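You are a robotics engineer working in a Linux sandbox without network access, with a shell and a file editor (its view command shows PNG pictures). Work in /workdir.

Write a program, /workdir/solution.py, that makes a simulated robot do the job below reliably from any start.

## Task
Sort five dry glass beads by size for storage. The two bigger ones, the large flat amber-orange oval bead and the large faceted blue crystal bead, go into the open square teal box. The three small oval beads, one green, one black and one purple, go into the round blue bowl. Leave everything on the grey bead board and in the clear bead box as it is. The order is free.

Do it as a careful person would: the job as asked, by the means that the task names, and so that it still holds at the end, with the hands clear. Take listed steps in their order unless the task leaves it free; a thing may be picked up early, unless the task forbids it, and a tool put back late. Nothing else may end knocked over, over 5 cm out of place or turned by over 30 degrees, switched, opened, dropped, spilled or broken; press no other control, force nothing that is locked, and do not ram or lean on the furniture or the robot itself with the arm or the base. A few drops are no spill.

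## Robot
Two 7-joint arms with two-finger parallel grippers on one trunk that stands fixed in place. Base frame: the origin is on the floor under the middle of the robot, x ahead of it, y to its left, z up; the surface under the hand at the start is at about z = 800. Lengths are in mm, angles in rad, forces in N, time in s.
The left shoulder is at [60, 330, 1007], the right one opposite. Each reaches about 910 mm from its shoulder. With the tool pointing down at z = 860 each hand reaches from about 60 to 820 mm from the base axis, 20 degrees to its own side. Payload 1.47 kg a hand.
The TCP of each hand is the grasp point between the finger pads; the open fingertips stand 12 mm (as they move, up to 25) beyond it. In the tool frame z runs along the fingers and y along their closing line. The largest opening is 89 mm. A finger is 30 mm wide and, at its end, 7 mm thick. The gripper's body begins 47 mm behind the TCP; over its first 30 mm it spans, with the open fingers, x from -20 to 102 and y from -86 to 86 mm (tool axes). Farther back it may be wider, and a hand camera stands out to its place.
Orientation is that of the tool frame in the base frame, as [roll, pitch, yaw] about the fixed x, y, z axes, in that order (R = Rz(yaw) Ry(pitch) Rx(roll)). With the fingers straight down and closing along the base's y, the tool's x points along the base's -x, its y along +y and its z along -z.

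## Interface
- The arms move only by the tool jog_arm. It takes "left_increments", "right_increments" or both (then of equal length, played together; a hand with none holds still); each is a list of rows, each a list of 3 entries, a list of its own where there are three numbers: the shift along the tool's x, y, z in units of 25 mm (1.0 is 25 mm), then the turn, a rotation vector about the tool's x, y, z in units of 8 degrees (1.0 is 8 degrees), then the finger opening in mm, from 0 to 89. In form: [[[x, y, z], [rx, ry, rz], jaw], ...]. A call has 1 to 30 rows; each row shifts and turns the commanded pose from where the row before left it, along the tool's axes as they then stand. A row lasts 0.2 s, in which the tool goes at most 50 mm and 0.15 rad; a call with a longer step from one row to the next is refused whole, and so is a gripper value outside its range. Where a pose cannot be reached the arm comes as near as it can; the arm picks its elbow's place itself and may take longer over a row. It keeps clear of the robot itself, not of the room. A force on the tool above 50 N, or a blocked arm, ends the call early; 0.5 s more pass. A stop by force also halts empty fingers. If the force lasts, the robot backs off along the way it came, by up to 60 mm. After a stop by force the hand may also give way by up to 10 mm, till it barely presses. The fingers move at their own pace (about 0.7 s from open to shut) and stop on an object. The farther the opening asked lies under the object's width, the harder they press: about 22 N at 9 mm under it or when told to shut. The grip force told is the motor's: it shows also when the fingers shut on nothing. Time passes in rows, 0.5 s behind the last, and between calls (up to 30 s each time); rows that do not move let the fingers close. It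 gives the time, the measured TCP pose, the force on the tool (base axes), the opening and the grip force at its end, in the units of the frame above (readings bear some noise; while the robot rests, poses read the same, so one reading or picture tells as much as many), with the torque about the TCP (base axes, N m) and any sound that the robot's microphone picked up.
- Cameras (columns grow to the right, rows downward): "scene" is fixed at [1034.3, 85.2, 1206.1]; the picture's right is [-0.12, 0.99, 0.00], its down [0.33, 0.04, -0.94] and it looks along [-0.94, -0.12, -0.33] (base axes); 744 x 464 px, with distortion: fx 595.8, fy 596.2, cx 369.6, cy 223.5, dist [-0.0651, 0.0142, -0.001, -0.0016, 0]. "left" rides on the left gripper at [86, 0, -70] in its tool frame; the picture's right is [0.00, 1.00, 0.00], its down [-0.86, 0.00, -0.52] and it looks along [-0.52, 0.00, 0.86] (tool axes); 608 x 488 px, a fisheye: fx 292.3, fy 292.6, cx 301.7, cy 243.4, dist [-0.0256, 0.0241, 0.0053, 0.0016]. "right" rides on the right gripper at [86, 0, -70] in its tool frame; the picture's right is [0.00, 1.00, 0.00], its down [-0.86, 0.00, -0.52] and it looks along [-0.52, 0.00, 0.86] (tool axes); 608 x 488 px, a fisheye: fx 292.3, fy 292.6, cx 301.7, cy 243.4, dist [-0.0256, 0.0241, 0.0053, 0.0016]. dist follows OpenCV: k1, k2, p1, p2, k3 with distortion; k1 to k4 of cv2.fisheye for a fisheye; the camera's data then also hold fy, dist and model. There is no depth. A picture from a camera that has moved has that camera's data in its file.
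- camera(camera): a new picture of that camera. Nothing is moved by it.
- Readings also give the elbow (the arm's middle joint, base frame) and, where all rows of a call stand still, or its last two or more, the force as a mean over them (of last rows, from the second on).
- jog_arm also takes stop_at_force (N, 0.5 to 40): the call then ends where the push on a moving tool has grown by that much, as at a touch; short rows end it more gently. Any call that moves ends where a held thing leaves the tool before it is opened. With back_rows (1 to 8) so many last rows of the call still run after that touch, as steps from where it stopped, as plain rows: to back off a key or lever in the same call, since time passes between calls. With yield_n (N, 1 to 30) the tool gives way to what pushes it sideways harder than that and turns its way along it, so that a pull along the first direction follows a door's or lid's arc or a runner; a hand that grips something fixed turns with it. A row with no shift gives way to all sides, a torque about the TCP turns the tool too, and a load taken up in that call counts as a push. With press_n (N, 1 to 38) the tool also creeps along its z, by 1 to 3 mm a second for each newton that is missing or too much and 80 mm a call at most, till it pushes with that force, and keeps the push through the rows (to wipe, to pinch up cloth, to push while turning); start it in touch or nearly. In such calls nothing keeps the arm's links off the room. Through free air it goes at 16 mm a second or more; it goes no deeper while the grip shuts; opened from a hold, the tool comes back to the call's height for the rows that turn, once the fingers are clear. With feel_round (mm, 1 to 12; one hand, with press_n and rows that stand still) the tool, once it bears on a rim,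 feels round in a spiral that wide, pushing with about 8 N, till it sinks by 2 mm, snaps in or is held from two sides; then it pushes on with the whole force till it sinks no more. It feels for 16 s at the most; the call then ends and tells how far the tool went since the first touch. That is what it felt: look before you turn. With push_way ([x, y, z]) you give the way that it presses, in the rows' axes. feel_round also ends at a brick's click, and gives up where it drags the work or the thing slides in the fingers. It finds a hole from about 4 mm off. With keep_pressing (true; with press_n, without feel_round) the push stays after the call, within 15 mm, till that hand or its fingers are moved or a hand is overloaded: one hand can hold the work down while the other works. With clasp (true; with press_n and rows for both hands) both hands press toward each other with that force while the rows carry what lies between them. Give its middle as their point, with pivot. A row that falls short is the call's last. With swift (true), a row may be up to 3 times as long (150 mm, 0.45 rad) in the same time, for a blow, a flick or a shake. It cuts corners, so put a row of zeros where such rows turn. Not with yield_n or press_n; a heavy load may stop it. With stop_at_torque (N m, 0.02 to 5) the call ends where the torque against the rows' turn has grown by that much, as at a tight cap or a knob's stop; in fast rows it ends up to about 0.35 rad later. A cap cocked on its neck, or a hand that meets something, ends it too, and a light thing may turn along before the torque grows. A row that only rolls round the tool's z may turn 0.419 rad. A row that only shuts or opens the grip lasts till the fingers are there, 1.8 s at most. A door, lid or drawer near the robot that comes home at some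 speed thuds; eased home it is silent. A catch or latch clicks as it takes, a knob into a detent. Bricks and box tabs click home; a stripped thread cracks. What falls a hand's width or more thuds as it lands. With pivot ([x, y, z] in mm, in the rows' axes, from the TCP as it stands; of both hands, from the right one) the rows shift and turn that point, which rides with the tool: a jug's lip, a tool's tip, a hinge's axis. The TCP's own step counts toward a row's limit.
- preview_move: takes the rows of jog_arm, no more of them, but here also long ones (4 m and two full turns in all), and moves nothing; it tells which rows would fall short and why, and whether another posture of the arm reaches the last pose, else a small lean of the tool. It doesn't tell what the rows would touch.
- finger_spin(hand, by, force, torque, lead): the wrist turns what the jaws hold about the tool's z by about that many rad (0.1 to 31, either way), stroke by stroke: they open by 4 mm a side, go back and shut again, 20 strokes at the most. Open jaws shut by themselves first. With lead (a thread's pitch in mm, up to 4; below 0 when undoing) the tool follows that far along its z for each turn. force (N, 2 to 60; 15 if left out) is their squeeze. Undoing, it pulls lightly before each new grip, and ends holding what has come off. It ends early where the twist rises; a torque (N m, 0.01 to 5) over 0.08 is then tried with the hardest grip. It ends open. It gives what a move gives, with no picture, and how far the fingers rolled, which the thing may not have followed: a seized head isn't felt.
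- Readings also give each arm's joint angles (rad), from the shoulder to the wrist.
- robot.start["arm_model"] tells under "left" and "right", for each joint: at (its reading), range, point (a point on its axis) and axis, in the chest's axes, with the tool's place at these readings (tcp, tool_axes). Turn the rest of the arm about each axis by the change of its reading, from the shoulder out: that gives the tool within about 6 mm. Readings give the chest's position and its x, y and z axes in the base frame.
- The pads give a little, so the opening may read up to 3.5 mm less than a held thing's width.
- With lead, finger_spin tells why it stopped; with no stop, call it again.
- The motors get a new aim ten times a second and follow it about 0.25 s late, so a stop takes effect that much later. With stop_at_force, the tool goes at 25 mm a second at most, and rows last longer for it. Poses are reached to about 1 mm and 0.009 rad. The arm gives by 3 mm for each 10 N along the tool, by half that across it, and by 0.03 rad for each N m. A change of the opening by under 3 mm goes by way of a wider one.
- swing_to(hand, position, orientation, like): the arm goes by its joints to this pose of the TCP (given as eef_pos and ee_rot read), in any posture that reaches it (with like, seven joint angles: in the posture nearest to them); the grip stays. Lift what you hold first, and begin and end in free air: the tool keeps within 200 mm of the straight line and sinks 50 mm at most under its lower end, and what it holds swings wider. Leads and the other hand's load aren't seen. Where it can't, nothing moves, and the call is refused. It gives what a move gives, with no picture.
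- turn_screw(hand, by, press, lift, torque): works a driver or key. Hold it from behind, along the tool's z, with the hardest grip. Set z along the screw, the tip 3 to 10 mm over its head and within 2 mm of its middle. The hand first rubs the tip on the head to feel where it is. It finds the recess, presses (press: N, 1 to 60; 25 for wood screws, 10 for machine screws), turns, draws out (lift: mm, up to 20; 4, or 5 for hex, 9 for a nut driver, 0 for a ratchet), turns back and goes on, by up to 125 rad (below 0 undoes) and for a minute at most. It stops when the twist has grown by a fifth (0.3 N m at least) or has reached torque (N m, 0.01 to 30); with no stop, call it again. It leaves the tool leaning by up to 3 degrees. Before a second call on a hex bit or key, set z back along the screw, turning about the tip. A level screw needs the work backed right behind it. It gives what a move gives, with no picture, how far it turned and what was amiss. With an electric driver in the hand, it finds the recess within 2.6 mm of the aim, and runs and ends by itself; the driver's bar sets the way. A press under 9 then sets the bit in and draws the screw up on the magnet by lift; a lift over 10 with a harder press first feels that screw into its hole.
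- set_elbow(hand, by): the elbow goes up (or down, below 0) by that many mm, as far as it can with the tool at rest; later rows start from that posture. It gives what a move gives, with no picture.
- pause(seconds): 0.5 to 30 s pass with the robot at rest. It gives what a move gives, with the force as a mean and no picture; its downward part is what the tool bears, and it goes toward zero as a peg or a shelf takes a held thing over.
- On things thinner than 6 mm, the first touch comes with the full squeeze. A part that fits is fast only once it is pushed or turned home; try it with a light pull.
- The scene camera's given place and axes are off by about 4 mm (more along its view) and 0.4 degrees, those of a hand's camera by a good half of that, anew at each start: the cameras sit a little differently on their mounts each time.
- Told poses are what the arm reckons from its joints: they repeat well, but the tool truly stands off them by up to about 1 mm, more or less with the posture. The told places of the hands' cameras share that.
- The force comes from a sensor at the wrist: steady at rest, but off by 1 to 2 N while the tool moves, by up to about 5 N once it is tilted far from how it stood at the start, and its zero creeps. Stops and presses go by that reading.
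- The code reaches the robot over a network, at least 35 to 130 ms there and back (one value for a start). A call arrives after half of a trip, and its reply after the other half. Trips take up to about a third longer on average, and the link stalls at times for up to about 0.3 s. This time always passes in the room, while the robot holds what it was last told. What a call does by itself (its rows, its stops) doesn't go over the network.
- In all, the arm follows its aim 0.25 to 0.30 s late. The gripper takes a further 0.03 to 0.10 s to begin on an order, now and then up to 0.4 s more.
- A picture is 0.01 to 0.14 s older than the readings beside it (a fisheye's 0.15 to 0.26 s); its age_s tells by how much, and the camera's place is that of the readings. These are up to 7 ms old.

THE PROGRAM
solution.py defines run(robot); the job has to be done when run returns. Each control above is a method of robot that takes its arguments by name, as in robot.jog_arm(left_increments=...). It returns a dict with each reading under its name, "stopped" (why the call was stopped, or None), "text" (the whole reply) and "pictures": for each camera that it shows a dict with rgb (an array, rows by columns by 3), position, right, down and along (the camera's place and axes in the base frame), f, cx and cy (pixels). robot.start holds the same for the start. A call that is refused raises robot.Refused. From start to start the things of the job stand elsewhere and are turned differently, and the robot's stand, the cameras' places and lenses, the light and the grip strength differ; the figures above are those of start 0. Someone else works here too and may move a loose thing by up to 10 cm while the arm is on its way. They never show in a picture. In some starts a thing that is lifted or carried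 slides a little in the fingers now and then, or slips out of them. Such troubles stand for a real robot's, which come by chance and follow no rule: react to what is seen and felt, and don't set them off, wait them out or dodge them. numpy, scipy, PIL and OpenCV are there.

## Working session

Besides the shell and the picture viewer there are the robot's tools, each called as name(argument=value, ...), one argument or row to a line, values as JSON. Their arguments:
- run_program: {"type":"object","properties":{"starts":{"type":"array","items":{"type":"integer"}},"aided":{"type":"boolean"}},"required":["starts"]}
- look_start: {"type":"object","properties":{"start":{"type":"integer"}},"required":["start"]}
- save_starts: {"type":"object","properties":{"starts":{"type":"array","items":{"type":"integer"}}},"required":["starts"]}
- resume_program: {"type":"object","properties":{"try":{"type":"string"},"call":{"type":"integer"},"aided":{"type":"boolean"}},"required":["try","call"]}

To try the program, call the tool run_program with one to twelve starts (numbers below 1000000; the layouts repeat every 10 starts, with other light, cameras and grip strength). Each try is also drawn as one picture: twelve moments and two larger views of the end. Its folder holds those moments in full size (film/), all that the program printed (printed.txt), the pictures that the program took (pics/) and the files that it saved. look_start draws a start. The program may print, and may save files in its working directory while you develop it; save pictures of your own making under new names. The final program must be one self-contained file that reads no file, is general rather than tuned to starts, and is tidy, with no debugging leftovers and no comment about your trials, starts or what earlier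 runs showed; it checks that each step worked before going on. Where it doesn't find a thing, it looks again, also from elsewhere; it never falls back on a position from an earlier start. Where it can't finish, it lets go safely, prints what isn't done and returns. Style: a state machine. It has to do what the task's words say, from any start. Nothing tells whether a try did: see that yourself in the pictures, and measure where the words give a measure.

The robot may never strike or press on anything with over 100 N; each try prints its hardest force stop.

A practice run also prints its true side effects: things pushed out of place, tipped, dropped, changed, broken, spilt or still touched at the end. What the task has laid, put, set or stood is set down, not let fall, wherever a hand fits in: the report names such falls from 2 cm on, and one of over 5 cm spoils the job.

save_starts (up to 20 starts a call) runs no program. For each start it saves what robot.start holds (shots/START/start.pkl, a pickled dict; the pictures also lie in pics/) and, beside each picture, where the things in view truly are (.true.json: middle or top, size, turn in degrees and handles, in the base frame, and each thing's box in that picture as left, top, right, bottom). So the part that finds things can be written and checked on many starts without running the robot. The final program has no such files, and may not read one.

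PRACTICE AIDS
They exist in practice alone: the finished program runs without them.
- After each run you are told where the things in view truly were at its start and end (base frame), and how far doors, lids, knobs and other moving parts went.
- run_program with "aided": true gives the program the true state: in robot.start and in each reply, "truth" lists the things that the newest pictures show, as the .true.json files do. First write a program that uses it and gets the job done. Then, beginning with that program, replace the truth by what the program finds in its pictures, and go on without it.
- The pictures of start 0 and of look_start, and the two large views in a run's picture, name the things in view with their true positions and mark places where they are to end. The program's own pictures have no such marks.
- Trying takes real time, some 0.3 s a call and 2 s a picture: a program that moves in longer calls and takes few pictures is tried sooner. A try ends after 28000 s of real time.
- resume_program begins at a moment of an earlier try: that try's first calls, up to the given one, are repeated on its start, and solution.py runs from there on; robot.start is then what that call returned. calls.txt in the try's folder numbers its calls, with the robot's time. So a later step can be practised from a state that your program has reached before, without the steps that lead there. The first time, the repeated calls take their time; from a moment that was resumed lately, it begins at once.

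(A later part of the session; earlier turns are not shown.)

```bash
cd /workdir && cp core.py solution.py && wc -l solution.py && cat solution.py | head -420
```

```text
1159 solution.py
"""Sorts five glass beads by size: the two big ones into the teal box, the three small ones into the blue bowl.

A state machine (Sorter) works through the beads one by one. All places come from the hand cameras,
whose pictures are laid flat on level planes; heights are confirmed by a light touch.
Lengths are in mm and angles in rad. A height is taken from the table top, a z from the floor.
"""
import math
from collections import Counter
from dataclasses import dataclass, replace
from enum import Enum, auto

import cv2
import numpy as np
from scipy import ndimage
from scipy.spatial.transform import Rotation

TABLE = 800.0
AREA_MIDDLE, AREA_HALF = np.array([480.0, 0.0]), np.array([320.0, 560.0])  # what is searched
BOWL_RADIUS, BOX_HALF = 49.5, 39.5
RIM = {"bowl": 41.0, "box": 32.0}
FLOOR = {"table": 0.0, "bowl": 7.0, "box": 3.5}

CAMERA_MOUNT = np.array([86.0, 0.0, -70.0])
CAMERA_AXES = np.array([[0.0, 1.0, 0.0], [-0.855, 0.0, -0.518], [-0.518, 0.0, 0.855]])
OPEN = 89.0
SURVEY_Z, SEARCH_Z, HOVER_Z, CARRY_Z = 1020.0, 940.0, 900.0, 874.0
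TOUCH_FORCE = 2.5
MAX_TRIES, MAX_ROUNDS = 8, 3
PUSH, MAX_PUSHES = 20.0, 2  # how far and how often a vessel may be slid away from a bead


# ---------------------------------------------------------------- things and geometry

@dataclass(frozen=True)
class Kind:
    """A bead: the size of its glass, the radius of all of it, and its tint (log G/R, log B/G)."""
    name: str
    goal: str
    length: float
    width: float
    height: float
    radius: float
    tint: tuple
    wired: bool = False  # a thin wire hoop stands out from it


KINDS = (
    Kind("black", "bowl", 14, 12, 10, 7, (0.0, 0.0)),  # first, as it is easiest to see in the empty bowl
    Kind("green", "bowl", 14, 12, 10, 7, (0.68, -0.25)),
    Kind("purple", "bowl", 14, 12, 10, 7, (-0.42, 0.70)),
    Kind("amber", "box", 27, 21, 9, 13, (-0.73, -0.53)),
    Kind("crystal", "box", 17, 12, 12, 19, (0.27, 0.27), wired=True),
)


@dataclass
class Bead:
    kind: Kind
    xy: np.ndarray
    angle: float
    place: str
    score: float


@dataclass
class Vessel:
    name: str
    xy: np.ndarray
    angle: float
    score: float

    @property
    def half(self):
        return BOWL_RADIUS if self.name == "bowl" else BOX_HALF

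    def spread(self, xy):
        """Distance from the middle, 1 at the rim."""
        if self.name == "bowl":
            return distance(xy, self.xy) / self.half
        return np.abs((xy - self.xy) @ turn(self.angle)).max(axis=-1) / self.half

    def gap(self, xy):
        return (self.spread(xy) - 1) * self.half

    def relief(self, xy):
        """Height of the vessel's surface, 0 beside it."""
        spread, floor, rim = self.spread(xy), FLOOR[self.name], RIM[self.name]
        wall = np.minimum(spread / 0.95, 1.0) ** 4.5 if self.name == "bowl" else spread > 0.95
        return np.where(spread < 1.02, floor + (rim - floor) * wall, 0.0)

    def hides(self, xy, height, slant):
        """Which of these places lie in line with the vessel when they are seen at this slant."""
        foot = 0.75 if self.name == "bowl" else 1.0
        return np.any([self.spread(xy - slant * (RIM[self.name] * k - height)) < 0.03 + foot + (1 - foot) * k
                       for k in (0.2, 0.6, 1.0)], axis=0)


def turn(angle):
    c, s = math.cos(angle), math.sin(angle)
    return np.array([[c, -s], [s, c]])


def ahead(heading):
    return turn(heading)[:, 0]


def distance(a, b):
    return np.linalg.norm(np.subtract(a, b), axis=-1)


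def ramp(value, zero, one):
    return np.clip((value - zero) / (one - zero), 0.0, 1.0)


def lattice(half, cell):
    return np.stack(np.meshgrid(*[np.arange(-h, h + cell / 2, cell) for h in half], indexing="ij"), -1)


def fingertip(opening):
    """How far the fingertips stand beyond the TCP; they swing on links as they shut."""
    return math.sqrt(55.0 ** 2 - (opening / 2 - 9.0) ** 2) - 30.0


def finger_underside(opening, margin):
    """Points under both fingers, along and across the hand, and their heights over the fingertips."""
    points = lattice((15 + margin, opening / 2 + 26 + margin), 2.0).reshape(-1, 2)
    outward = np.abs(points[:, 1]) - opening / 2 - margin
    return points, np.select([outward <= 7, outward <= 16], [0.0, 8.0], 20.0 + 0.8 * outward)


# ---------------------------------------------------------------- pictures

def ring(inner, outer):
    n = math.ceil(outer)
    radius = np.hypot(*np.mgrid[-n:n + 1, -n:n + 1])
    return ((radius >= inner) & (radius <= outer)).astype(np.uint8)


def depth(mask, cell):
    """How far each cell lies inside a mask."""
    return ndimage.distance_transform_edt(mask) * cell


def peak(values):
    return np.unravel_index(np.argmax(values), values.shape)


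def mean_over(values, valid, kernel):
    """Mean of the valid values under a sliding kernel, and the share of the kernel that is valid."""
    kernel = kernel.astype(np.float32) / kernel.sum()
    share, total = (cv2.filter2D(m.astype(np.float32), -1, kernel, borderType=cv2.BORDER_CONSTANT)
                    for m in (valid, values * valid))
    return total / np.maximum(share, 0.05), share


@dataclass
class Plan:
    """A picture laid flat on a level plane: tints a and b, log brightness, and the place of each cell."""
    a: np.ndarray
    b: np.ndarray
    light: np.ndarray
    valid: np.ndarray
    xy: np.ndarray
    cell: float


class View:
    """A picture of a hand's fisheye camera, with its colours taken relative to the pale table."""

    def __init__(self, picture, opening, mount_error):
        self.lens = picture
        self.mount_error = mount_error
        axes = np.array([picture[key] for key in ("right", "down", "along")], float)
        self.position = np.asarray(picture["position"], float) + mount_error[:3] @ axes
        self.axes = Rotation.from_rotvec(mount_error[3:] @ axes).apply(axes)
        self.altitude = self.position[2] - TABLE
        rgb = cv2.GaussianBlur(np.asarray(picture["rgb"], np.float32), (0, 0), 0.6) + 4.0
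        self.unhidden = self._unhidden(rgb.shape[:2], opening)
        self.rgb = rgb / self._table_colour(rgb)

    def _pixels(self, rays):
        x, y, z = np.moveaxis(rays, -1, 0)
        radius = np.hypot(x, y) + 1e-9
        theta = np.arctan2(radius, z)
        k, t2 = self.lens["dist"], theta ** 2
        scale = theta * (1 + t2 * (k[0] + t2 * (k[1] + t2 * (k[2] + t2 * k[3])))) / radius
        return self.lens["cx"] + self.lens["f"] * scale * x, self.lens["cy"] + self.lens["fy"] * scale * y

    def _unhidden(self, shape, opening):
        """The pixels that are neither behind the hand's own gripper nor outside the lens."""
        rows, cols = np.indices(shape)
        mask = (np.hypot(cols - self.lens["cx"], rows - self.lens["cy"]) < 1.06 * self.lens["f"]).astype(np.uint8)
        pad, tip = opening / 2, fingertip(opening)
        blocks = [((-40, 40), (-70, 70), (-60, -41))]
        for side in (-1, 1):
            blocks.append(((-18, 18), (side * (pad - 3), side * (pad + 15)), (tip - 45, tip + 2)))
            blocks.append(((-18, 18), (side * (pad - 4), side * (pad + 48)), (-60, tip - 36)))
        if opening < 29:
            blocks.append(((-18, 18), (-pad, pad), (-60, tip + 2)))
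        for block in blocks:
            points = np.stack(np.meshgrid(*[np.linspace(*span, 6) for span in block]), -1).reshape(-1, 3)
            outline = np.stack(self._pixels((points - CAMERA_MOUNT) @ CAMERA_AXES.T), -1).astype(np.int32)
            cv2.fillConvexPoly(mask, cv2.convexHull(outline), 0)
        return mask

    def _table_colour(self, rgb):
        """The colour that the lit table has, or would have, at each pixel."""
        small, seen = rgb[::4, ::4], self.unhidden[::4, ::4] > 0
        level = small.mean(axis=2)
        bright = seen & (level > 0.6 * np.percentile(level[seen], 90))
        pale = bright & (np.ptp(np.log(small), axis=2) < 0.5)
        overall = np.median(small[pale if pale.any() else bright], axis=0)
        ratio = np.log(small / overall)
        pale = (pale & (np.ptp(ratio, axis=2) < 0.25) & (ratio.mean(axis=2) > -0.3)).astype(np.float32)
        total = cv2.GaussianBlur(small * pale[..., None], (0, 0), 10) + 0.03 * overall
        local = total / (cv2.GaussianBlur(pale, (0, 0), 10) + 0.03)[..., None]
        return cv2.resize(local.astype(np.float32), rgb.shape[1::-1])

    def slant(self, xy, height=0.0):
        """How far the line of sight to these places runs sideways for each mm that it sinks."""
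        return (xy - self.position[:2]) / (self.altitude - height)

    def grain(self, xy):
        """The length on the table that one pixel covers at these places."""
        return self.altitude * (1 + np.sum(self.slant(xy) ** 2, axis=-1)) / self.lens["f"]

    def plan(self, middle, half, height, cell, angle=0.0):
        xy = lattice(np.broadcast_to(half, 2), cell) @ turn(angle).T + middle
        rays = np.dstack([xy - self.position[:2], np.full(xy.shape[:2], height - self.altitude)])
        u, v = (p.astype(np.float32) for p in self._pixels(rays @ self.axes.T))
        rgb = cv2.remap(self.rgb, u, v, cv2.INTER_LINEAR, borderMode=cv2.BORDER_REPLICATE)
        red, green, blue = np.moveaxis(np.log(rgb), -1, 0)
        valid = (cv2.remap(self.unhidden, u, v, cv2.INTER_NEAREST) > 0) & (self.grain(xy) < 3.2)
        return Plan(green - red, blue - green, (red + green + blue) / 3, valid, xy, cell)

    def overview(self, height, cell):
        """A plan of as much of the searched area as this view can show."""
        low = np.maximum(self.position[:2] - 2 * self.altitude, AREA_MIDDLE - AREA_HALF)
        high = np.minimum(self.position[:2] + 2 * self.altitude, AREA_MIDDLE + AREA_HALF)
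        return self.plan((low + high) / 2, np.maximum((high - low) / 2, 60), height, cell)

    def clear_of(self, vessels, xy, height):
        """Which of these places none of the vessels hides."""
        clear = np.ones(xy.shape[:-1], bool)
        for vessel in vessels:
            clear &= ~vessel.hides(xy, height, self.slant(xy, height))
        return clear


# ---------------------------------------------------------------- finding the vessels

def find_bowl(view):
    """In the plane of its rim the bowl is a light blue disc."""
    def blue(plan):
        return ramp(plan.a, 0.06, 0.18) * ramp(plan.a, 0.62, 0.48) * ramp(plan.b - 0.45 * plan.a, 0.12, 0.04)

    plan = view.overview(RIM["bowl"], 2.0)
    inside, share = mean_over(blue(plan), plan.valid, ring(0, BOWL_RADIUS / 2))
    around, _ = mean_over(blue(plan), plan.valid, ring(BOWL_RADIUS / 2 + 1, BOWL_RADIUS / 2 + 6))
    rough = (inside - around) * (share > 0.4)
    middle = plan.xy[peak(rough)]

    plan = view.plan(middle, 72, RIM["bowl"], 1.0)
    inside, share = mean_over(blue(plan), plan.valid, ring(BOWL_RADIUS - 5, BOWL_RADIUS))
    around, _ = mean_over(blue(plan), plan.valid, ring(BOWL_RADIUS, BOWL_RADIUS + 5))
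    fine = (inside - around) * (distance(plan.xy, middle) < 15)
    score = min(1.25 * rough.max(), 1.6 * fine.max()) * ramp(share[peak(fine)], 0.3, 0.6)
    return Vessel("bowl", plan.xy[peak(fine)], 0.0, float(score))


def fit_box(view, others, middle, reach, angle, cell):
    """The square with this angle near this place that is most like the box's rim, and the evidence for it.

    The rim is a teal edge with white inside; more teal lies outside only where the wall faces the camera.
    """
    plan = view.plan(middle, reach + BOX_HALF + 8, RIM["box"], cell, angle)
    half, near, far = (round(d / cell) for d in (BOX_HALF, 1.5, 4.0))
    teal = np.clip(plan.a / 0.35, 0.0, 1.0)
    valid = plan.valid & view.clear_of(others, plan.xy, RIM["box"])
    valid = cv2.erode(valid.astype(np.uint8), np.ones((2 * far + 1, 2 * far + 1), np.uint8))
    wall = -RIM["box"] * view.slant(plan.xy) @ turn(angle)
    total, shown, weakest = 0.0, [0.0, 0.0], 0.4
    for axis in (0, 1):
        line = np.expand_dims(np.ones(2 * half - 3), axis)
        step = np.maximum(*[np.abs(np.roll(plan.light, k, axis) - plan.light) for k in (near, -near)])
        for out in (1, -1):
            inside, outside = (np.roll(teal, out * k, axis) for k in (far, -far))
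            just_inside, just_outside = (np.roll(teal, out * k, axis) for k in (near, -near))
            rim = np.clip(1.75 * (np.maximum(teal, just_outside) - just_inside), -1, 1)
            facing = out * wall[..., axis]
            wrong = inside + outside * ramp(facing, 2, 0) + 0.5 * (1 - outside) * ramp(facing, 4, 8)
            response = 0.6 * ramp(step, 0.03, 0.3) + rim - wrong
            side, share = (np.roll(m, -out * half, axis) for m in mean_over(response, valid, line))
            total, shown[axis] = total + side * share, shown[axis] + share
            weakest = np.minimum(weakest, np.where(share > 0.4, side, 1.0))
    evidence = total - 0.25 * sum(shown) + weakest
    best = peak(np.where(np.abs((plan.xy - middle) @ turn(angle)).max(axis=-1) <= reach, evidence, -9))
    shown = [share[best] for share in shown]
    score = (total[best] / max(sum(shown), 2.0) + 0.5 * weakest[best]) * ramp(min(shown), 0.15, 0.4)
    return evidence[best], Vessel("box", plan.xy[best], angle, float(score))


def find_box(view, others):
    """Fits the box's rim wherever some teal shows, apart from the other vessels."""
    def best_of(fits):
        return max(fits, key=lambda fit: fit[0])[1]

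    plan = view.overview(RIM["box"], 2.0)
    teal = ramp(plan.a, 0.25, 0.45) * ramp(np.abs(plan.b), 0.2, 0.1) * ramp(plan.b - 0.2 * plan.a, 0.04, -0.02)
    teal *= plan.valid & view.clear_of(others, plan.xy, RIM["box"])
    amount = cv2.filter2D(teal.astype(np.float32), -1, ring(0, 25).astype(np.float32))
    fits = [(0.0, Vessel("box", AREA_MIDDLE, 0.0, 0.0))]
    for _ in range(3):
        if amount.max() < 3:
            break
        middle = plan.xy[peak(amount)]
        amount[distance(plan.xy, middle) < 110] = 0
        rough = best_of(fit_box(view, others, middle, 85, angle, 1.5) for angle in np.radians(range(0, 90, 4)))
        fits += [fit_box(view, others, rough.xy, 6, rough.angle + d, 0.75) for d in np.radians(range(-4, 5))]
    return best_of(fits)


# ---------------------------------------------------------------- finding the beads

def even_ground(plan, darkest):
    """The smooth and nearly colourless stretches of a plan, down to this log brightness."""
    light = cv2.GaussianBlur(plan.light, (0, 0), 1.0 / plan.cell)
    slope = np.hypot(*np.gradient(light, plan.cell))
    leeway = np.maximum(-1.4 * light, 1.0)
    even = plan.valid & (light > darkest) & (np.hypot(plan.a, plan.b) < 0.2 * leeway) & (slope < 0.035 * leeway)
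    return cv2.morphologyEx(even.astype(np.uint8), cv2.MORPH_OPEN, ring(0, 4 / plan.cell)) > 0


def bare_table(plan, grain):
    """The even, pale ground that is joined to a wide stretch of it, with holes of a bead's size filled.

    From afar the board looks even too, so a stretch has to be the wider the coarser the grain.
    """
    even = even_ground(plan, -0.5)
    wide = depth(even, plan.cell) > np.clip(22 * grain, 26, 50)
    bare = ndimage.binary_dilation(wide, iterations=round(150 / plan.cell), mask=even)
    holes, _ = ndimage.label(~bare)
    return bare | (np.bincount(holes.ravel()) * plan.cell ** 2 < 1500)[holes]


def likeness(plan, kind):
    """How much each cell looks like the glass of this bead: 0 for its ground, about 1 for the bead."""
    if kind.name == "black":
        darker = cv2.morphologyEx(plan.light, cv2.MORPH_CLOSE, ring(0, 11 / plan.cell)) - plan.light
        darkness = np.minimum(ramp(-plan.light, 0.7, 1.7), ramp(darker, 0.0, 0.5))
        return 1.2 * darkness * ramp(np.hypot(plan.a, plan.b), 0.45, 0.2)
    a, b = kind.tint
    strength = (plan.a * a + plan.b * b) / (a * a + b * b)
    aside = (plan.b * a - plan.a * b) / (a * a + b * b)
    strictness = {"green": np.where(aside > 0, 1.8, 0.6), "crystal": 1.2}.get(kind.name, 0.6)  # these verge on teal
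    return np.clip(strength - strictness * np.abs(aside), 0.0, 1.2) * ramp(-plan.light, 0.15, 0.45)


def blackness(plan, patch, xy):
    """Tells a black bead from a shadow or a dark corner: it is darker than what lies all round it."""
    light = np.median(plan.light[patch])
    around = np.percentile(plan.light[np.abs(distance(plan.xy, xy) - 12) < 2], 10)
    return ramp(-light, 0.95, 1.3) * ramp(around - light, 0.05, 0.4)


def black_in_bowl(plan, where, kind):
    """The bowl's shade is nearly as dark as the black bead, but it keeps the bowl's tint."""
    green = plan.light + (plan.a - plan.b) / 3
    (inside, share), (tint, _) = (mean_over(m, plan.valid, ring(0, 4 / plan.cell)) for m in (green, plan.a))
    green = mean_over(green, plan.valid, ring(0, 2 / plan.cell))[0]
    steps = [np.round(11.5 / plan.cell * ahead(i * math.pi / 6)).astype(int) for i in range(12)]
    around = np.median([np.roll(green, step, (0, 1)) for step in steps], axis=0)
    evidence = (np.minimum(around - inside, 0.7) - 0.35 * inside - 1.75 * np.abs(tint)) * where * (share > 0.9)
    found = []
    while evidence.max() > 0.77:
        found.append(Bead(kind, plan.xy[peak(evidence)], 0.0, "bowl", float(ramp(evidence.max(), 0.55, 1.1))))
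        evidence[distance(plan.xy, found[-1].xy) < kind.width] = 0
    return found


def measure_bead(view, kind, near, place):
    """Measures the patch of this bead's colour at a place; the score falls where its shape is wrong."""
    height = FLOOR[place] + kind.height / 2
    plan = view.plan(near, kind.length / 2 + 14, height, 0.5)
    like = cv2.GaussianBlur(likeness(plan, kind), (0, 0), 1.0)
    core = distance(plan.xy, near) < 0.3 * kind.width
    level = np.percentile(like[core], 70)
    patch = like > (0.6 if kind.name == "black" else 0.5) * level
    if kind.wired:
        patch = ndimage.binary_closing(patch, ring(0, 5))  # the wire shines across the glass
    labels, _ = ndimage.label(ndimage.binary_opening(ndimage.binary_fill_holes(patch), ring(0, 3)))
    if not labels[core].any():
        return Bead(kind, near, 0.0, place, 0.0)
    patch = labels == np.bincount(labels[core & (labels > 0)]).argmax()
    hull = cv2.convexHull(cv2.findNonZero(patch.astype(np.uint8)))
    whole = cv2.fillConvexPoly(np.zeros(patch.shape, np.uint8), hull, 1) > 0
    xy = plan.xy[whole].mean(axis=0)

    # Seen at a slant the bead's height stretches its outline, and blur shrinks it.
    slant, blur = view.slant(xy, height), 2.5 * view.grain(xy)
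    values, vectors = np.linalg.eigh(np.cov(plan.xy[whole].T) - np.outer(slant, slant) * kind.height ** 2 / 16)
    width, length = 4 * np.sqrt(np.maximum(values, 0.01))
    misfit = max(kind.width - width - blur, kind.length - length - blur, width - kind.width, length - kind.length)
    score = min(level * (1 + blur / 10), 1.0) * ramp(misfit / kind.width, 0.7, 0.3)
    score *= ramp(patch.sum() / whole.sum(), 0.5, 0.75) * (plan.valid[whole].mean() > 0.9)
    if kind.name == "black":
        score *= blackness(plan, patch, xy)
    return Bead(kind, xy, math.atan2(vectors[1, 1], vectors[0, 1]), place, float(score))


def spot_beads(view, plan, place, cells):
    """All that looks like a bead; `cells` marks, for each kind that is sought, where it may lie."""
    found = []
    for kind, where in sorted(cells.items(), key=lambda item: item[0].name == "black"):
        if kind.name == "black" and place == "bowl":
            for other in found:
                where = where & (distance(plan.xy, other.xy) > 10)
            return found + black_in_bowl(plan, where, kind)
        like = likeness(plan, kind)
        edge = kind.length / 2 + 3
```

```bash
cd /workdir && sed -n 420,800p solution.py
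```

```text
        edge = kind.length / 2 + 3
        inside, share = mean_over(like, plan.valid, ring(0, 0.4 * kind.width / plan.cell))
        around, _ = mean_over(like, plan.valid, ring(edge / plan.cell, (edge + 5) / plan.cell))
        contrast = (inside - around) * (share > 0.9) * where * (1 + view.grain(plan.xy) / 2)
        for _ in range(8):
            if contrast.max() < 0.25:
                break
            near = plan.xy[peak(contrast)]
            bead = measure_bead(view, kind, near, place)
            bead.score *= min(1.0, float(contrast.max()) / 0.6)
            contrast[distance(plan.xy, near) < kind.width] = 0
            apart = all(distance(bead.xy, other.xy) > (kind.width + other.kind.width) / 2 - 1 for other in found)
            if bead.score > 0.4 and apart:  # what overlaps another bead is that bead or its shadow
                found.append(bead)
    return found


def beads_in(view, vessel, kinds):
    height = FLOOR[vessel.name] + 5
    plan = view.plan(vessel.xy, 70, height, 1.0)
    at_rim = plan.xy - view.slant(plan.xy, height) * (RIM[vessel.name] - height)
    where = (vessel.relief(plan.xy) < 18) & (vessel.spread(plan.xy) < 0.92) & (vessel.spread(at_rim) < 0.95)
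    found = spot_beads(view, plan, vessel.name, dict.fromkeys(kinds, where))
    return [bead for bead in found if vessel.spread(bead.xy) < 0.85]


def beads_on_table(view, vessels, ground):
    """Only what lies on bare table, in a shadow on it or by a vessel counts, never what is on a board or tray."""
    plan = view.overview(5.0, 1.0)
    clear, bare = view.clear_of(vessels, plan.xy, 5.0), ground.share_around(plan.xy)
    even, shown = mean_over(even_ground(plan, -1.7), plan.valid & clear, ring(12, 24))
    shaded = (even > 0.6) & (shown > 0.3) & ground.is_enclosed(plan.xy)
    gap = np.min([np.full(bare.shape, np.inf)] + [vessel.gap(plan.xy) for vessel in vessels], axis=0)
    cells = {}
    for kind in KINDS:
        some_bare = bare > (0.35 if kind.name == "black" else 0.02)  # the board's mat has black corners
        cells[kind] = clear & ((bare > 0.55) | (gap < np.select([shaded, some_bare], [110, 40], 12)))
    return spot_beads(view, plan, "table", cells)


class Ground:
    """A map of where any picture so far has shown bare table."""
    CELL = 2.0

    def __init__(self):
        self.bare = np.zeros(lattice(AREA_HALF, self.CELL).shape[:2], bool)
        self.around = np.zeros(self.bare.shape)

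    def add(self, view):
        plan = view.plan(AREA_MIDDLE, AREA_HALF, 0.0, self.CELL)
        self.bare |= bare_table(plan, view.grain(plan.xy))
        self.around = mean_over(self.bare, np.ones(self.bare.shape), ring(0, 24 / self.CELL))[0]

    def _at(self, values, xy):
        index = np.round((xy - AREA_MIDDLE + AREA_HALF) / self.CELL).astype(int)
        return values[tuple(np.moveaxis(np.clip(index, 0, np.subtract(values.shape, 1)), -1, 0))]

    def is_bare(self, xy):
        return self._at(self.bare, xy)

    def is_enclosed(self, xy):
        """Whether these places lie on bare table or in a gap in it that is too narrow for the board."""
        return self._at(depth(depth(~self.bare, self.CELL) <= 75, self.CELL) > 75, xy)

    def share_around(self, xy):
        return self._at(self.around, xy)


class MountErrors:
    """Estimates how each hand camera sits on its mount from things that were seen from several poses."""
    PRIOR = np.tile([2.5, 2.5, 4.0, 0.005, 0.005, 0.005], 2)
    SLOT = {"left": slice(0, 6), "right": slice(6, 12)}

    def __init__(self):
        self.errors = np.zeros(12)
        self.tracks = []
        self.current = {}

    def of(self, hand):
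        return self.errors[self.SLOT[hand]].copy()

    def forget(self, name):
        self.current.pop(name, None)

    def add(self, hand, view, name, xy, height):
        ray = np.append(xy - view.position[:2], height - view.altitude)
        onto_plane = np.column_stack([np.eye(2), view.slant(xy, height)])
        effect = np.zeros((2, 12))
        effect[:, self.SLOT[hand]] = onto_plane @ np.vstack([view.axes, np.cross(view.axes, ray)]).T
        raw = xy - effect[:, self.SLOT[hand]] @ view.mount_error
        track = self.current.get(name)
        if not track or distance(raw + effect @ self.errors, track[-1][0] + track[-1][1] @ self.errors) > 14:
            track = self.current[name] = []
            self.tracks.append(track)
        track.append((raw, effect, 0.7 + view.grain(xy)))

    def solve(self):
        tracks = [[np.array(column) for column in zip(*track)] for track in self.tracks if len(track) > 1]
        for _ in range(4):
            normal, pull = np.diag(self.PRIOR ** -2), np.zeros(12)
            for raw, effect, noise in tracks:
                places = raw + effect @ self.errors
                weight = 1 / (noise ** 2 + distance(places, np.median(places, axis=0)) ** 2 / 2)
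                raw, effect = (m - np.average(m, axis=0, weights=weight) for m in (raw, effect))
                normal += np.einsum("n,nki,nkj->ij", weight, effect, effect)
                pull -= np.einsum("n,nki,nk->i", weight, effect, raw)
            self.errors = np.linalg.solve(normal, pull)


class World:
    """What is known of the table. `fresh` names the things that the newest picture showed."""

    def __init__(self):
        self.vessels, self.beads, self.fresh = {}, {}, set()
        self.handled = set()  # the kinds that have been picked up; only these can be in a vessel
        self.ground = Ground()
        self.mounts = MountErrors()

    def take_in(self, arm, picture, wanted):
        """Brings the vessels and the wanted kinds of beads up to date from a picture of this arm's camera."""
        hand = arm.hand
        view = View(picture, arm.opening, self.mounts.of(hand))
        self.fresh = set()
        self.ground.add(view)
        self._note_vessel(hand, view, find_bowl(view))
        self._note_vessel(hand, view, find_box(view, [v for v in self.vessels.values() if v.name == "bowl"]))
        seen = beads_on_table(view, self.vessels.values(), self.ground)
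        for vessel in self.vessels.values():
            if vessel.name in self.fresh and view.grain(vessel.xy) < 1.6 and not arm.holds():  # a load hides too much
                seen += beads_in(view, vessel, self.handled)
        for kind in KINDS:
            bead = self._pick(kind, [b for b in seen if b.kind is kind], kind in wanted)
            if bead:
                self.beads[kind.name] = bead
                self.fresh.add(kind.name)
                if bead.place == "table":
                    self.mounts.add(hand, view, kind.name, bead.xy, kind.height / 2)
        self.mounts.solve()

    def _note_vessel(self, hand, view, vessel):
        """The farther a vessel seems to have moved, the better it has to fit."""
        before = self.vessels.get(vessel.name, replace(vessel, score=0.0))
        shift = distance(vessel.xy, before.xy)
        if vessel.score < (0.5 if shift < 12 and before.score else 0.8 if shift < 130 else before.score):
            return
        for bead in self.beads.values():
            if bead.place == vessel.name:
                bead.xy = bead.xy + vessel.xy - before.xy
        self.vessels[vessel.name] = replace(vessel, score=max(vessel.score, before.score))
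        self.fresh.add(vessel.name)
        self.mounts.add(hand, view, vessel.name, vessel.xy, RIM[vessel.name])

    def _pick(self, kind, candidates, wanted):
        """A bead is taken to be where it was; it is accepted elsewhere only if it is being looked for."""
        before = self.beads.get(kind.name)
        if before:
            reach = 15 if before.place == "table" else 60
            same = [b for b in candidates if b.place == before.place and distance(b.xy, before.xy) < reach]
            if same:
                return max(same, key=lambda b: b.score - distance(b.xy, before.xy) / 30)
        sure = [b for b in candidates if wanted and b.score > 0.55]
        return max(sure, key=lambda b: b.score + 0.2 * (b.place == "table"), default=None)

    def forget(self, name):
        self.beads.pop(name, None)
        self.mounts.forget(name)

    def relief(self, xy, without):
        """Height of whatever stands at these places, leaving out one kind of bead."""
        height = np.zeros(xy.shape[:-1])
        for vessel in self.vessels.values():
            height = np.maximum(height, vessel.relief(xy))
        for bead in self.beads.values():
            if bead.kind is not without:
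                top = FLOOR[bead.place] + bead.kind.height + 1
                height = np.maximum(height, top * (distance(xy, bead.xy) < bead.kind.length / 2))
        return height

    def rest_height(self, xy, heading, opening, margin, without):
        """How low the fingertips can go at these places, with the fingers taken wider by a margin."""
        points, lift = finger_underside(opening, margin)
        return (self.relief(xy[..., None, :] + points @ turn(heading).T, without) - lift).max(axis=-1)


# ---------------------------------------------------------------- the arms

class Arm:
    """One arm with its fingers pointing down. At heading 0 its camera looks along the base's x."""

    def __init__(self, robot, hand):
        self.robot, self.hand = robot, hand
        self.side = 1 if hand == "left" else -1
        self.reply = robot.start
        self.jaw = OPEN
        self.usual_joints = None
        self.crossing = self.fell_short = False

    def _reading(self, name):
        return self.reply[f"{self.hand}_{name}"]

    @property
    def xy(self):
        return np.array(self._reading("eef_pos")[:2], float)

    @property
    def z(self):
        return float(self._reading("eef_pos")[2])

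    @property
    def opening(self):
        return float(self._reading("gripper_width"))

    @property
    def presses(self):
        return self._reading("gripper_force") > 1.5

    @property
    def rotation(self):
        return Rotation.from_euler("xyz", self._reading("ee_rot"))

    @property
    def heading(self):
        """Counted in whole turns as the last joint is wound, so that no move runs it into its stop."""
        back = self.rotation.apply((-1.0, 0.0, 0.0))
        heading = math.atan2(back[1], back[0])
        wound = self.side * (self._reading("joint angles")[6] + 2.8)
        return heading + math.tau * round((wound - heading) / math.tau)

    @property
    def headings(self):
        """Half a turn of headings that the wrist reaches with ease."""
        return self.side * np.radians(np.arange(-5, 185, 5))

    def move(self, xy=None, z=None, heading=None, jaw=None, step=35.0, **options):
        """Goes straight to a pose in rows of at most `step`; returns False if it was stopped."""
        start, first = np.append(self.xy, self.z), self.heading
        shift = np.append(self.xy if xy is None else xy, self.z if z is None else z) - start
        swing = 0.0 if heading is None else heading - first
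        self.jaw = self.jaw if jaw is None else float(jaw)
        count = max(1, math.ceil(np.linalg.norm(shift) / step), math.ceil(abs(swing) / 0.125))
        rows, before = [], self.rotation
        for i in range(1, count + 1):
            after = Rotation.from_euler("xyz", (math.pi, 0.0, math.pi + first + swing * i / count))
            rows.append([(before.inv().apply(shift / count) / 25).tolist(),
                         (np.degrees((before.inv() * after).as_rotvec()) / 8).tolist(), self.jaw])
            before = after
        return self._jog(rows, **options)

    def _jog(self, rows, **options):
        for i in range(0, len(rows), 30):
            self.reply = self.robot.jog_arm(**{f"{self.hand}_increments": rows[i:i + 30]}, **options)
            if self.reply["stopped"]:
                return False
        return True

    def grip(self, jaw):
        self.jaw = float(np.clip(jaw, 0.0, OPEN))
        self._jog([[[0, 0, 0], [0, 0, 0], self.jaw]] * 3)

    def nip(self):
        """Shuts in small steps until the fingers press lightly, so that a thin wire cannot dig into a pad."""
        for _ in range(12):
            if self.opening < 5 or self.presses and self.opening > self.jaw + 2.4:
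                break
            self.grip(min(self.jaw, self.opening - 3.4, 29.0))

    def holds(self):
        """Whether something keeps the fingers apart; the grip force can dip while a bead is still there."""
        return self.opening > max(self.jaw + (0.0 if self.presses else 1.5), 5)

    def keeps_hold(self):
        """Takes up a grip that has slackened, and tells whether the bead is still in it."""
        self.nip()
        return self.holds()

    def lower(self, z):
        """Sinks slowly toward z; returns True if it touched something on the way."""
        if self.z > z + 16 and not self.move(z=z + 14, step=4.0, stop_at_force=TOUCH_FORCE):
            return True
        return not self.move(z=z, step=1.5, stop_at_force=TOUCH_FORCE)

    def travel(self, xy, z, heading, jaw=None, step=35.0):
        """Rises clear of the vessels, then goes to a pose; returns True if it got there."""
        if self.z < CARRY_Z - 3:
            self.move(z=CARRY_Z, step=12.0)
        for _ in range(2):
            if not self.move(xy, z, heading, jaw, step):
                return False
            if distance(self.xy, xy) < 3 and abs(self.z - z) < 3 and abs(self.heading - heading) < 0.05:
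                return True
        self.fell_short = True
        return False

    def overreach(self, xy):
        """How far a place lies beyond the line at which, in the usual posture, the first joint meets its stop."""
        return -self.side * xy[1] - 120 + max(xy[0] - 400, 0) ** 2 / 500

    def go_to_lookout(self):
        self.travel((420.0, 190.0 * self.side), SURVEY_Z, 0.0, OPEN)
        self.usual_joints = self.usual_joints or list(self._reading("joint angles"))

    def take_posture(self, crossing):
        """Swings the shoulder over to its twin posture, which reaches far across the middle, or back."""
        self.go_to_lookout()
        first, second, third, *rest = self.usual_joints
        self.crossing, self.fell_short = crossing, False
        self.reply = self.robot.swing_to(
            hand=self.hand, position=self._reading("eef_pos"), orientation=self._reading("ee_rot"),
            like=[first - math.pi, -second, third + math.pi, *rest] if crossing else self.usual_joints)

    def park(self):
        place = (380.0, 400.0 * self.side)
        if distance(self.xy, place) > 10:
            self.travel(place, SURVEY_Z, 0.5 * self.side, OPEN)


# ---------------------------------------------------------------- planning

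@dataclass
class Spot:
    """Where the fingers go down: their opening there, and the height that the tips are to reach."""
    xy: np.ndarray
    heading: float
    opening: float
    height: float


def plan_grasp(world, arm, bead, failed):
    """Across the bead's narrow side where there is room, else turned, shifted or less open.

    It keeps away from the headings in `failed`.
    """
    kind, floor = bead.kind, FLOOR[bead.place]
    best_heading = bead.angle + (1.0 if kind.wired else 0.0)  # squeezed from the sides, a hoop flips up
    shifts = np.array([0.0, -4.0, 4.0, -8.0, 8.0, -11.0, 11.0])
    roomy, tight = max(kind.width + 18, 2 * kind.radius + 10), max(kind.length + 8, 1.7 * kind.radius)
    options = []
    for opening, tightness in ((roomy, 0.0), (tight, 4.0)):
        tips, lift = finger_underside(opening, 3.0)
        tips = tips[(lift == 0) & (np.abs(tips[:, 1]) > opening / 2)]
        for heading in arm.headings:
            places = bead.xy + shifts[:, None] * ahead(heading)
            cost = tightness + np.abs(shifts) / 3 + 0.6 * abs(heading - arm.heading) + 0.3 * abs(heading)
            cost += 6 * math.sin(heading - best_heading) ** 2 + sum(8 * math.cos(heading - h) ** 16 for h in failed)
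            for margin, weight in ((0.0, 3.0), (3.0, 0.6), (7.0, 0.2)):
                cost += weight * np.clip(world.rest_height(places, heading, opening, margin, kind) - floor, 0, 15)
            if bead.place == "table":
                off_table = ~world.ground.is_bare(places[:, None] + tips @ turn(heading).T)
                cost += 20 * (1 + len(failed)) * off_table.mean(axis=1)
            options.append((cost.min(), Spot(places[cost.argmin()], heading, opening, floor)))
    return min(options, key=lambda option: option[0])[1]


def plan_view(world, arm, bead, spot):
    """The pose nearest to the spot from which no vessel hides the bead: its place and its heading."""
    offsets = lattice((40, 60), 20.0).reshape(-1, 2) + (40, 0)
    outline = bead.xy + (bead.kind.length / 2 + 4) * np.array([ahead(i * math.pi / 4) for i in range(8)])
    options = []
    for heading in arm.headings:
        places = spot.xy + offsets @ turn(heading).T
        eyes = places - CAMERA_MOUNT[0] * ahead(heading)
        slant = (outline - eyes[:, None]) / (CARRY_Z - CAMERA_MOUNT[2] - TABLE)
        cost = np.linalg.norm(offsets, axis=1) / 40 + abs(heading - spot.heading)
        for vessel in world.vessels.values():
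            if vessel.name != bead.place:
                cost += 2 * vessel.hides(outline, 5.0, slant).sum(axis=1)
        options.append((cost.min(), places[cost.argmin()], heading))
    return min(options, key=lambda option: option[0])[1:]


def plan_set_down(world, arm, kind):
    """The spot where the bead gets lowest, clear of the walls and of other beads, with room left for more."""
    vessel, opening = world.vessels[kind.goal], arm.opening + 6
    others = [b for b in world.beads.values() if b.place == vessel.name and b.kind is not kind]
    more_to_come = len(others) + 1 < sum(k.goal == kind.goal for k in KINDS)
    if vessel.name == "box":
        headings = [h for h in vessel.angle + np.arange(-4, 4) * math.pi / 2 if -0.1 < h * arm.side < 3.2]
        offsets = lattice((16, 4), 2.0).reshape(-1, 2)
    else:
        headings = [arm.heading] + list(arm.headings[1::6])
        offsets = lattice((15, 15), 3.0).reshape(-1, 2)
```

```bash
cd /workdir && sed -n 800,1160p solution.py
```

```text
        offsets = lattice((15, 15), 3.0).reshape(-1, 2)
    options = []
    for heading in headings:
        places = vessel.xy + offsets @ turn(heading).T
        floor = vessel.relief(places)
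        rests = [np.maximum(world.rest_height(places, heading, opening, m, kind), floor) for m in (0.0, 2.0, 5.0)]
        cost = sum(w * (rest - floor) for w, rest in zip((0.5, 0.5, 0.2), rests)) + 1.5 * abs(heading - arm.heading)
        for other in others:
            cost += 2 * np.maximum((kind.length + other.kind.length) / 2 + 4 - distance(places, other.xy), 0)
        if vessel.name == "box":
            cost += 0.5 * np.abs(offsets[:, 1]) + np.maximum(np.abs(offsets[:, 0]) + kind.radius + 6 - BOX_HALF, 0)
        if more_to_come:
            cost += 1.2 * np.maximum(14 - np.linalg.norm(offsets, axis=1), 0)
        best = cost.argmin()
        options.append((cost[best], Spot(places[best], heading, opening, max(rests[0][best], floor[best] + 1) + 0.5)))
    return min(options, key=lambda option: option[0])[1]


def plan_push(world, vessel, xy):
    """The direction in which a vessel gets clear of a place, with bare table ahead of it and behind it."""
    def worth(way):
        gap = replace(vessel, xy=vessel.xy + PUSH * way).gap(xy)
        bare = world.ground.share_around(vessel.xy + np.outer((1, -1), way) * (vessel.half + 25))
        return min(gap, 20) + bare @ (12, 6)

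    count = 4 if vessel.name == "box" else 24
    return max((ahead(vessel.angle + math.tau * i / count) for i in range(count)), key=worth)


def plan_route(world, start, end, goal):
    """A waypoint that keeps a carried bead over bare table: off the board, the edge and the other vessel."""
    waypoints = (start + end) / 2 + lattice((140, 140), 20.0).reshape(-1, 2)
    cost = np.zeros(len(waypoints))
    for point in (start, end):
        path = point + np.linspace(0, 1, 40)[:, None, None] * (waypoints - point)
        risk = 1 - world.ground.share_around(path)
        for vessel in world.vessels.values():
            risk = np.where(vessel.spread(path) < 1.4, float(vessel.name != goal), risk)
        cost += distance(waypoints, point) * (1 + 4 * risk.mean(axis=0))
    return waypoints[np.argmin(cost + 0.01 * distance(waypoints, (start + end) / 2))]


# ---------------------------------------------------------------- the state machine

class State(Enum):
    SURVEY = auto()
    CHOOSE = auto()
    SEARCH = auto()
    AIM = auto()
    MAKE_ROOM = auto()
    GRASP = auto()
    CARRY = auto()
    LINE_UP = auto()
    SET_DOWN = auto()
    CHECK = auto()
    PUT_BACK = auto()
    VERIFY = auto()
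    FINISH = auto()
    DONE = auto()


class Sorter:
    """Each state is the method of its name, which returns the next state."""

    def __init__(self, robot):
        self.robot = robot
        self.world = World()
        self.arms = (Arm(robot, "right"), Arm(robot, "left"))
        self.kind = None            # the bead in work
        self.spot = None            # where the fingers go down next
        self.picked_at = None
        self.last_trace = None      # where the bead in work was last seen or held
        self.in_the_way = None      # the vessel that is to be slid away from there
        self.table_z = TABLE        # as last felt
        self.misses = []            # the spots at which a grasp came to nothing
        self.blocked = 0            # set-downs of this bead that met something early
        self.tries, self.pushes = Counter(), Counter()
        self.stored = set()
        self.rounds = 0

    def run(self):
        state, refusals = State.SURVEY, 0
        while state is not State.DONE:
            try:
                state = getattr(self, state.name.lower())()
            except self.robot.Refused as reason:
                print(f"The robot refused a call: {reason}")
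                refusals += 1
                if refusals > 4:
                    break
                state = State.PUT_BACK if self.arm.holds() else State.CHOOSE if refusals < 3 else State.FINISH
        for kind in KINDS:
            if kind not in self.stored:
                print(f"Not done: the {kind.name} bead was not seen in the {kind.goal}.")
        if len(self.stored) == len(KINDS):
            print("Done: the three small beads are in the bowl and the two big ones in the box.")

    # ---- helpers

    def look(self, arm):
        wanted = [k for k in KINDS if k not in self.stored and (k.name not in self.world.beads or k is self.kind)]
        if arm.holds():
            wanted = [k for k in wanted if k is not self.kind]
        self.world.take_in(arm, self.robot.camera(camera=arm.hand)["pictures"][arm.hand], wanted)

    def use_arm_for(self, *places):
        """Takes the arm and the posture that reach these places, and gets the other arm out of the way."""
        def overreach(arm):
            return max(arm.overreach(place) for place in places)

        if overreach(self.arm) > -30:
            self.arm = min(self.arms, key=overreach)
        for other in self.arms:
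            if other is not self.arm:
                other.park()
        crossing = overreach(self.arm) > -25 or self.arm.fell_short and not self.arm.crossing
        if crossing != self.arm.crossing or self.arm.fell_short:
            self.arm.take_posture(crossing)

    def look_at(self, xy, z, heading):
        """Looks with the camera a little short of a place, so that the fingers do not hide it."""
        self.arm.travel(xy + 26 * ahead(heading), z, heading, OPEN)
        self.look(self.arm)

    def look_into(self, name, kinds):
        """Looks into a vessel, from up to three sides, and returns those of the beads that show in it."""
        shown = set()
        sides = sorted(self.arm.side * np.radians([10, 90, 170]), key=lambda h: abs(h - self.arm.heading))
        for heading in [self.arm.heading] + sides[1:]:
            self.look_at(self.world.vessels[name].xy, HOVER_Z, heading)
            shown |= {k for k in kinds if k.name in self.world.fresh and self.world.beads[k.name].place == name}
            if len(shown) == len(kinds):
                break
        return shown

    def failed_headings(self, bead):
        return [spot.heading for spot in self.misses if distance(spot.xy, bead.xy) < 14]

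    def crowding(self, bead):
        """The vessel that stands close by a bead and may still be pushed away, if there is one."""
        close = [v for v in self.world.vessels.values() if v.gap(bead.xy) < 25 and self.pushes[v.name] < MAX_PUSHES]
        return min(close, key=lambda v: v.gap(bead.xy), default=None) if bead.place == "table" else None

    def lost(self):
        """The bead is not where it was thought to be."""
        bead = self.world.beads.get(self.kind.name)
        self.last_trace = bead.xy if bead else self.arm.xy
        self.world.forget(self.kind.name)
        return State.CHOOSE

    # ---- states

    def survey(self):
        """Each hand looks over its side of the table from two places."""
        for arm in self.arms:
            arm.go_to_lookout()
        for arm in self.arms:
            self.look(arm)
            arm.travel((560.0, 150.0 * arm.side), SURVEY_Z, 0.0, OPEN)
            self.look(arm)
        return State.CHOOSE

    def choose(self):
        waiting = [k for k in KINDS if k not in self.stored and self.tries[k] < MAX_TRIES]
        if not waiting:
            return State.VERIFY
        if self.kind not in waiting:
            self.kind, self.last_trace = waiting[0], None
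        bead, vessel = self.world.beads.get(self.kind.name), self.world.vessels.get(self.kind.goal)
        if not (bead and vessel):
            return State.SEARCH
        self.tries[self.kind] += 1
        self.use_arm_for(bead.xy, vessel.xy)
        return State.CHECK if bead.place == self.kind.goal else State.AIM

    def search(self):
        """Looks round the bead's last trace and the vessels, over the whole table, and under the bowl's rim."""
        world = self.world
        trace = AREA_MIDDLE if self.last_trace is None else self.last_trace
        views = [] if self.last_trace is None else [(trace, SEARCH_Z, 10), (trace, SURVEY_Z, 100)]
        lookouts = np.array([(370.0, 0.0), (540.0, 0.0), (420.0, -270.0), (420.0, 270.0)])
        views += [(xy, SURVEY_Z, 0) for xy in sorted(lookouts, key=lambda xy: distance(xy, trace))]
        views += [(v.xy, SEARCH_Z, side) for v in world.vessels.values() for side in (10, 90, 170)]
        views += [(np.array([x, y]), SEARCH_Z, 10) for y in (-380, -200, 0, 200, 380) for x in (330.0, 470.0, 610.0)]
        for xy, z, side in views:
            self.use_arm_for(xy)
            self.look_at(xy, z, self.arm.side * math.radians(side))
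            if self.kind.name in world.beads and self.kind.goal in world.vessels:
                return State.CHOOSE
        bowl = world.vessels.get("bowl")
        if bowl and self.kind.name not in world.beads and not self.pushes["bowl"]:
            self.in_the_way = bowl
            self.last_trace = bowl.xy + (trace - bowl.xy) * 0.8 / max(bowl.spread(trace), 0.1)
            self.use_arm_for(bowl.xy)
            return State.MAKE_ROOM
        self.tries[self.kind] = MAX_TRIES
        return State.CHOOSE

    def aim(self):
        """Closes in on the bead until two near looks in a row show it at rest in the same place."""
        arm, world, name = self.arm, self.world, self.kind.name
        near = False
        for _ in range(6):
            before = world.beads[name]
            spot = plan_grasp(world, arm, before, self.failed_headings(before))
            xy, heading = plan_view(world, arm, before, spot)
            if not arm.travel(xy, CARRY_Z if near else HOVER_Z, heading, spot.opening):
                return State.CHOOSE
            self.look(arm)
            if name not in world.fresh:
                self.misses.append(spot)
                return self.lost()
            bead = world.beads[name]
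            if bead.place == self.kind.goal:
                return State.CHECK
            if near and distance(bead.xy, before.xy) < 4:
                failed = self.failed_headings(bead)
                self.spot = spot = plan_grasp(world, arm, bead, failed)
                hemmed_in = world.rest_height(spot.xy, spot.heading, spot.opening, 1.5, self.kind) > 3
                self.in_the_way, self.last_trace = self.crowding(bead), bead.xy
                return State.MAKE_ROOM if self.in_the_way and (hemmed_in or len(failed) > 1) else State.GRASP
            near = distance(bead.xy, before.xy) < 25
        return State.CHOOSE

    def make_room(self):
        """Slides a vessel a little away from the bead, with the edges of both fingers against its top."""
        arm, vessel = self.arm, self.in_the_way
        way = plan_push(self.world, vessel, self.last_trace)
        start = vessel.xy - way * (vessel.half + 23)
        heading = math.atan2(way[1], way[0]) % (math.pi * arm.side)
        self.pushes[vessel.name] += 1
        if arm.travel(start, CARRY_Z, heading, 30.0):
            if not arm.lower(self.table_z + RIM[vessel.name] - 10 + fingertip(30.0)):
                arm.move(start + way * (PUSH + 9), step=3.0, stop_at_force=2 * TOUCH_FORCE)
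                arm.move(arm.xy - 6 * way, step=3.0)
        self.world.mounts.forget(vessel.name)
        self.look_at(vessel.xy, HOVER_Z, heading)
        self.misses.clear()
        return State.CHOOSE

    def grasp(self):
        """Feels for the surface beside the bead, shuts just above it and lifts."""
        arm, spot = self.arm, self.spot
        if not arm.travel(spot.xy, CARRY_Z, spot.heading, spot.opening):
            return State.CHOOSE
        expected = self.table_z + spot.height + fingertip(spot.opening)
        self.misses.append(spot)
        arm.lower(expected - 5)
        if arm.z > expected + 2 + self.tries[self.kind]:
            return State.CHOOSE
        if spot.height == 0 and abs(arm.z - expected) < 2.5:
            self.table_z = arm.z - fingertip(spot.opening)
        arm.move(z=arm.z + 0.9 + fingertip(18.0) - fingertip(spot.opening))
        if self.kind.wired:
            arm.nip()
        else:
            arm.grip(0)
        if not (arm.holds() and arm.opening < 2 * self.kind.radius + 4):
            arm.grip(spot.opening)
            return State.CHOOSE
        self.picked_at, self.blocked = self.misses.pop(), 0
        self.world.handled.add(self.kind)
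        self.world.forget(self.kind.name)
        arm.move(z=CARRY_Z, step=10.0)
        return State.CARRY if arm.keeps_hold() else self.lost()

    def carry(self):
        """Takes the bead to its vessel, just over the height of the rims."""
        arm, world = self.arm, self.world
        heading = plan_set_down(world, arm, self.kind).heading
        end = world.vessels[self.kind.goal].xy + 20 * ahead(heading)
        waypoint = plan_route(world, arm.xy, end, self.kind.goal)
        for xy, facing in ((waypoint, (arm.heading + heading) / 2), (end, heading)):
            arm.travel(xy, CARRY_Z, facing, step=20.0)
            if not arm.keeps_hold():
                return self.lost()
        return State.LINE_UP

    def line_up(self):
        """Closes in on a spot in the vessel until two looks in a row show the vessel in the same place."""
        arm, world, goal = self.arm, self.world, self.kind.goal
        around = [(50, 0), (120, 0), (-40, 0), (40, 110), (40, -110)]
        before = None
        for _ in range(12):
            self.look(arm)
            vessel = world.vessels[goal]
            if goal in world.fresh:
                self.spot = plan_set_down(world, arm, self.kind)
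                xy, heading = self.spot.xy, self.spot.heading
                settled = before is not None and distance(vessel.xy, before) < 4
                before = vessel.xy
            elif around:
                xy, heading = vessel.xy + turn(arm.heading) @ around.pop(0), arm.heading
                settled, before = False, None
            else:
                break
            arrived = arm.travel(xy, CARRY_Z, heading, step=20.0)
            if not arm.keeps_hold():
                return self.lost()
            if settled and arrived:
                return State.SET_DOWN
        world.vessels.pop(goal)
        return State.PUT_BACK

    def set_down(self):
        """Lowers the bead to the vessel's floor and lets go, unless the hand meets something well above it."""
        arm = self.arm
        z = self.table_z + self.spot.height + fingertip(arm.opening)
        arm.lower(z)
        if arm.holds() and arm.z > z + 8:
            self.blocked += 1
            arm.move(z=CARRY_Z, step=10.0)
            if not arm.keeps_hold():
                return self.lost()
            return State.LINE_UP if self.blocked < 4 else State.PUT_BACK
        arm.grip(self.spot.opening)
        arm.move(z=CARRY_Z + 8, step=10.0)
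        self.world.mounts.forget(self.kind.goal)
        self.world.beads[self.kind.name] = Bead(self.kind, self.spot.xy, self.spot.heading, self.kind.goal, 0.0)
        return State.CHECK

    def check(self):
        if not self.look_into(self.kind.goal, [self.kind]):
            return State.CHOOSE if self.kind.name in self.world.fresh else self.lost()
        self.stored.add(self.kind)
        return State.CHOOSE

    def put_back(self):
        """Sets the held bead down where it was picked up."""
        arm, spot = self.arm, self.picked_at
        arm.travel(spot.xy, CARRY_Z, spot.heading, step=20.0)
        if arm.holds():
            arm.lower(self.table_z + spot.height + fingertip(arm.opening))
        arm.grip(spot.opening)
        arm.move(z=CARRY_Z, step=10.0)
        return self.lost()

    def verify(self):
        """Looks into both vessels once more; every bead that does not show there gets another round."""
        self.rounds += 1
        self.kind = None
        for name in ("box", "bowl"):
            kinds = [k for k in self.stored if k.goal == name]
            if kinds and name in self.world.vessels:
                self.use_arm_for(self.world.vessels[name].xy)
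                for kind in set(kinds) - self.look_into(name, kinds):
                    self.stored.remove(kind)
                    self.world.forget(kind.name)
        self.tries = Counter({kind: min(count, MAX_TRIES // 2) for kind, count in self.tries.items()})
        return State.FINISH if len(self.stored) == len(KINDS) or self.rounds == MAX_ROUNDS else State.CHOOSE

    def finish(self):
        for arm in self.arms:
            arm.park()
        return State.DONE


def run(robot):
    Sorter(robot).run()
```

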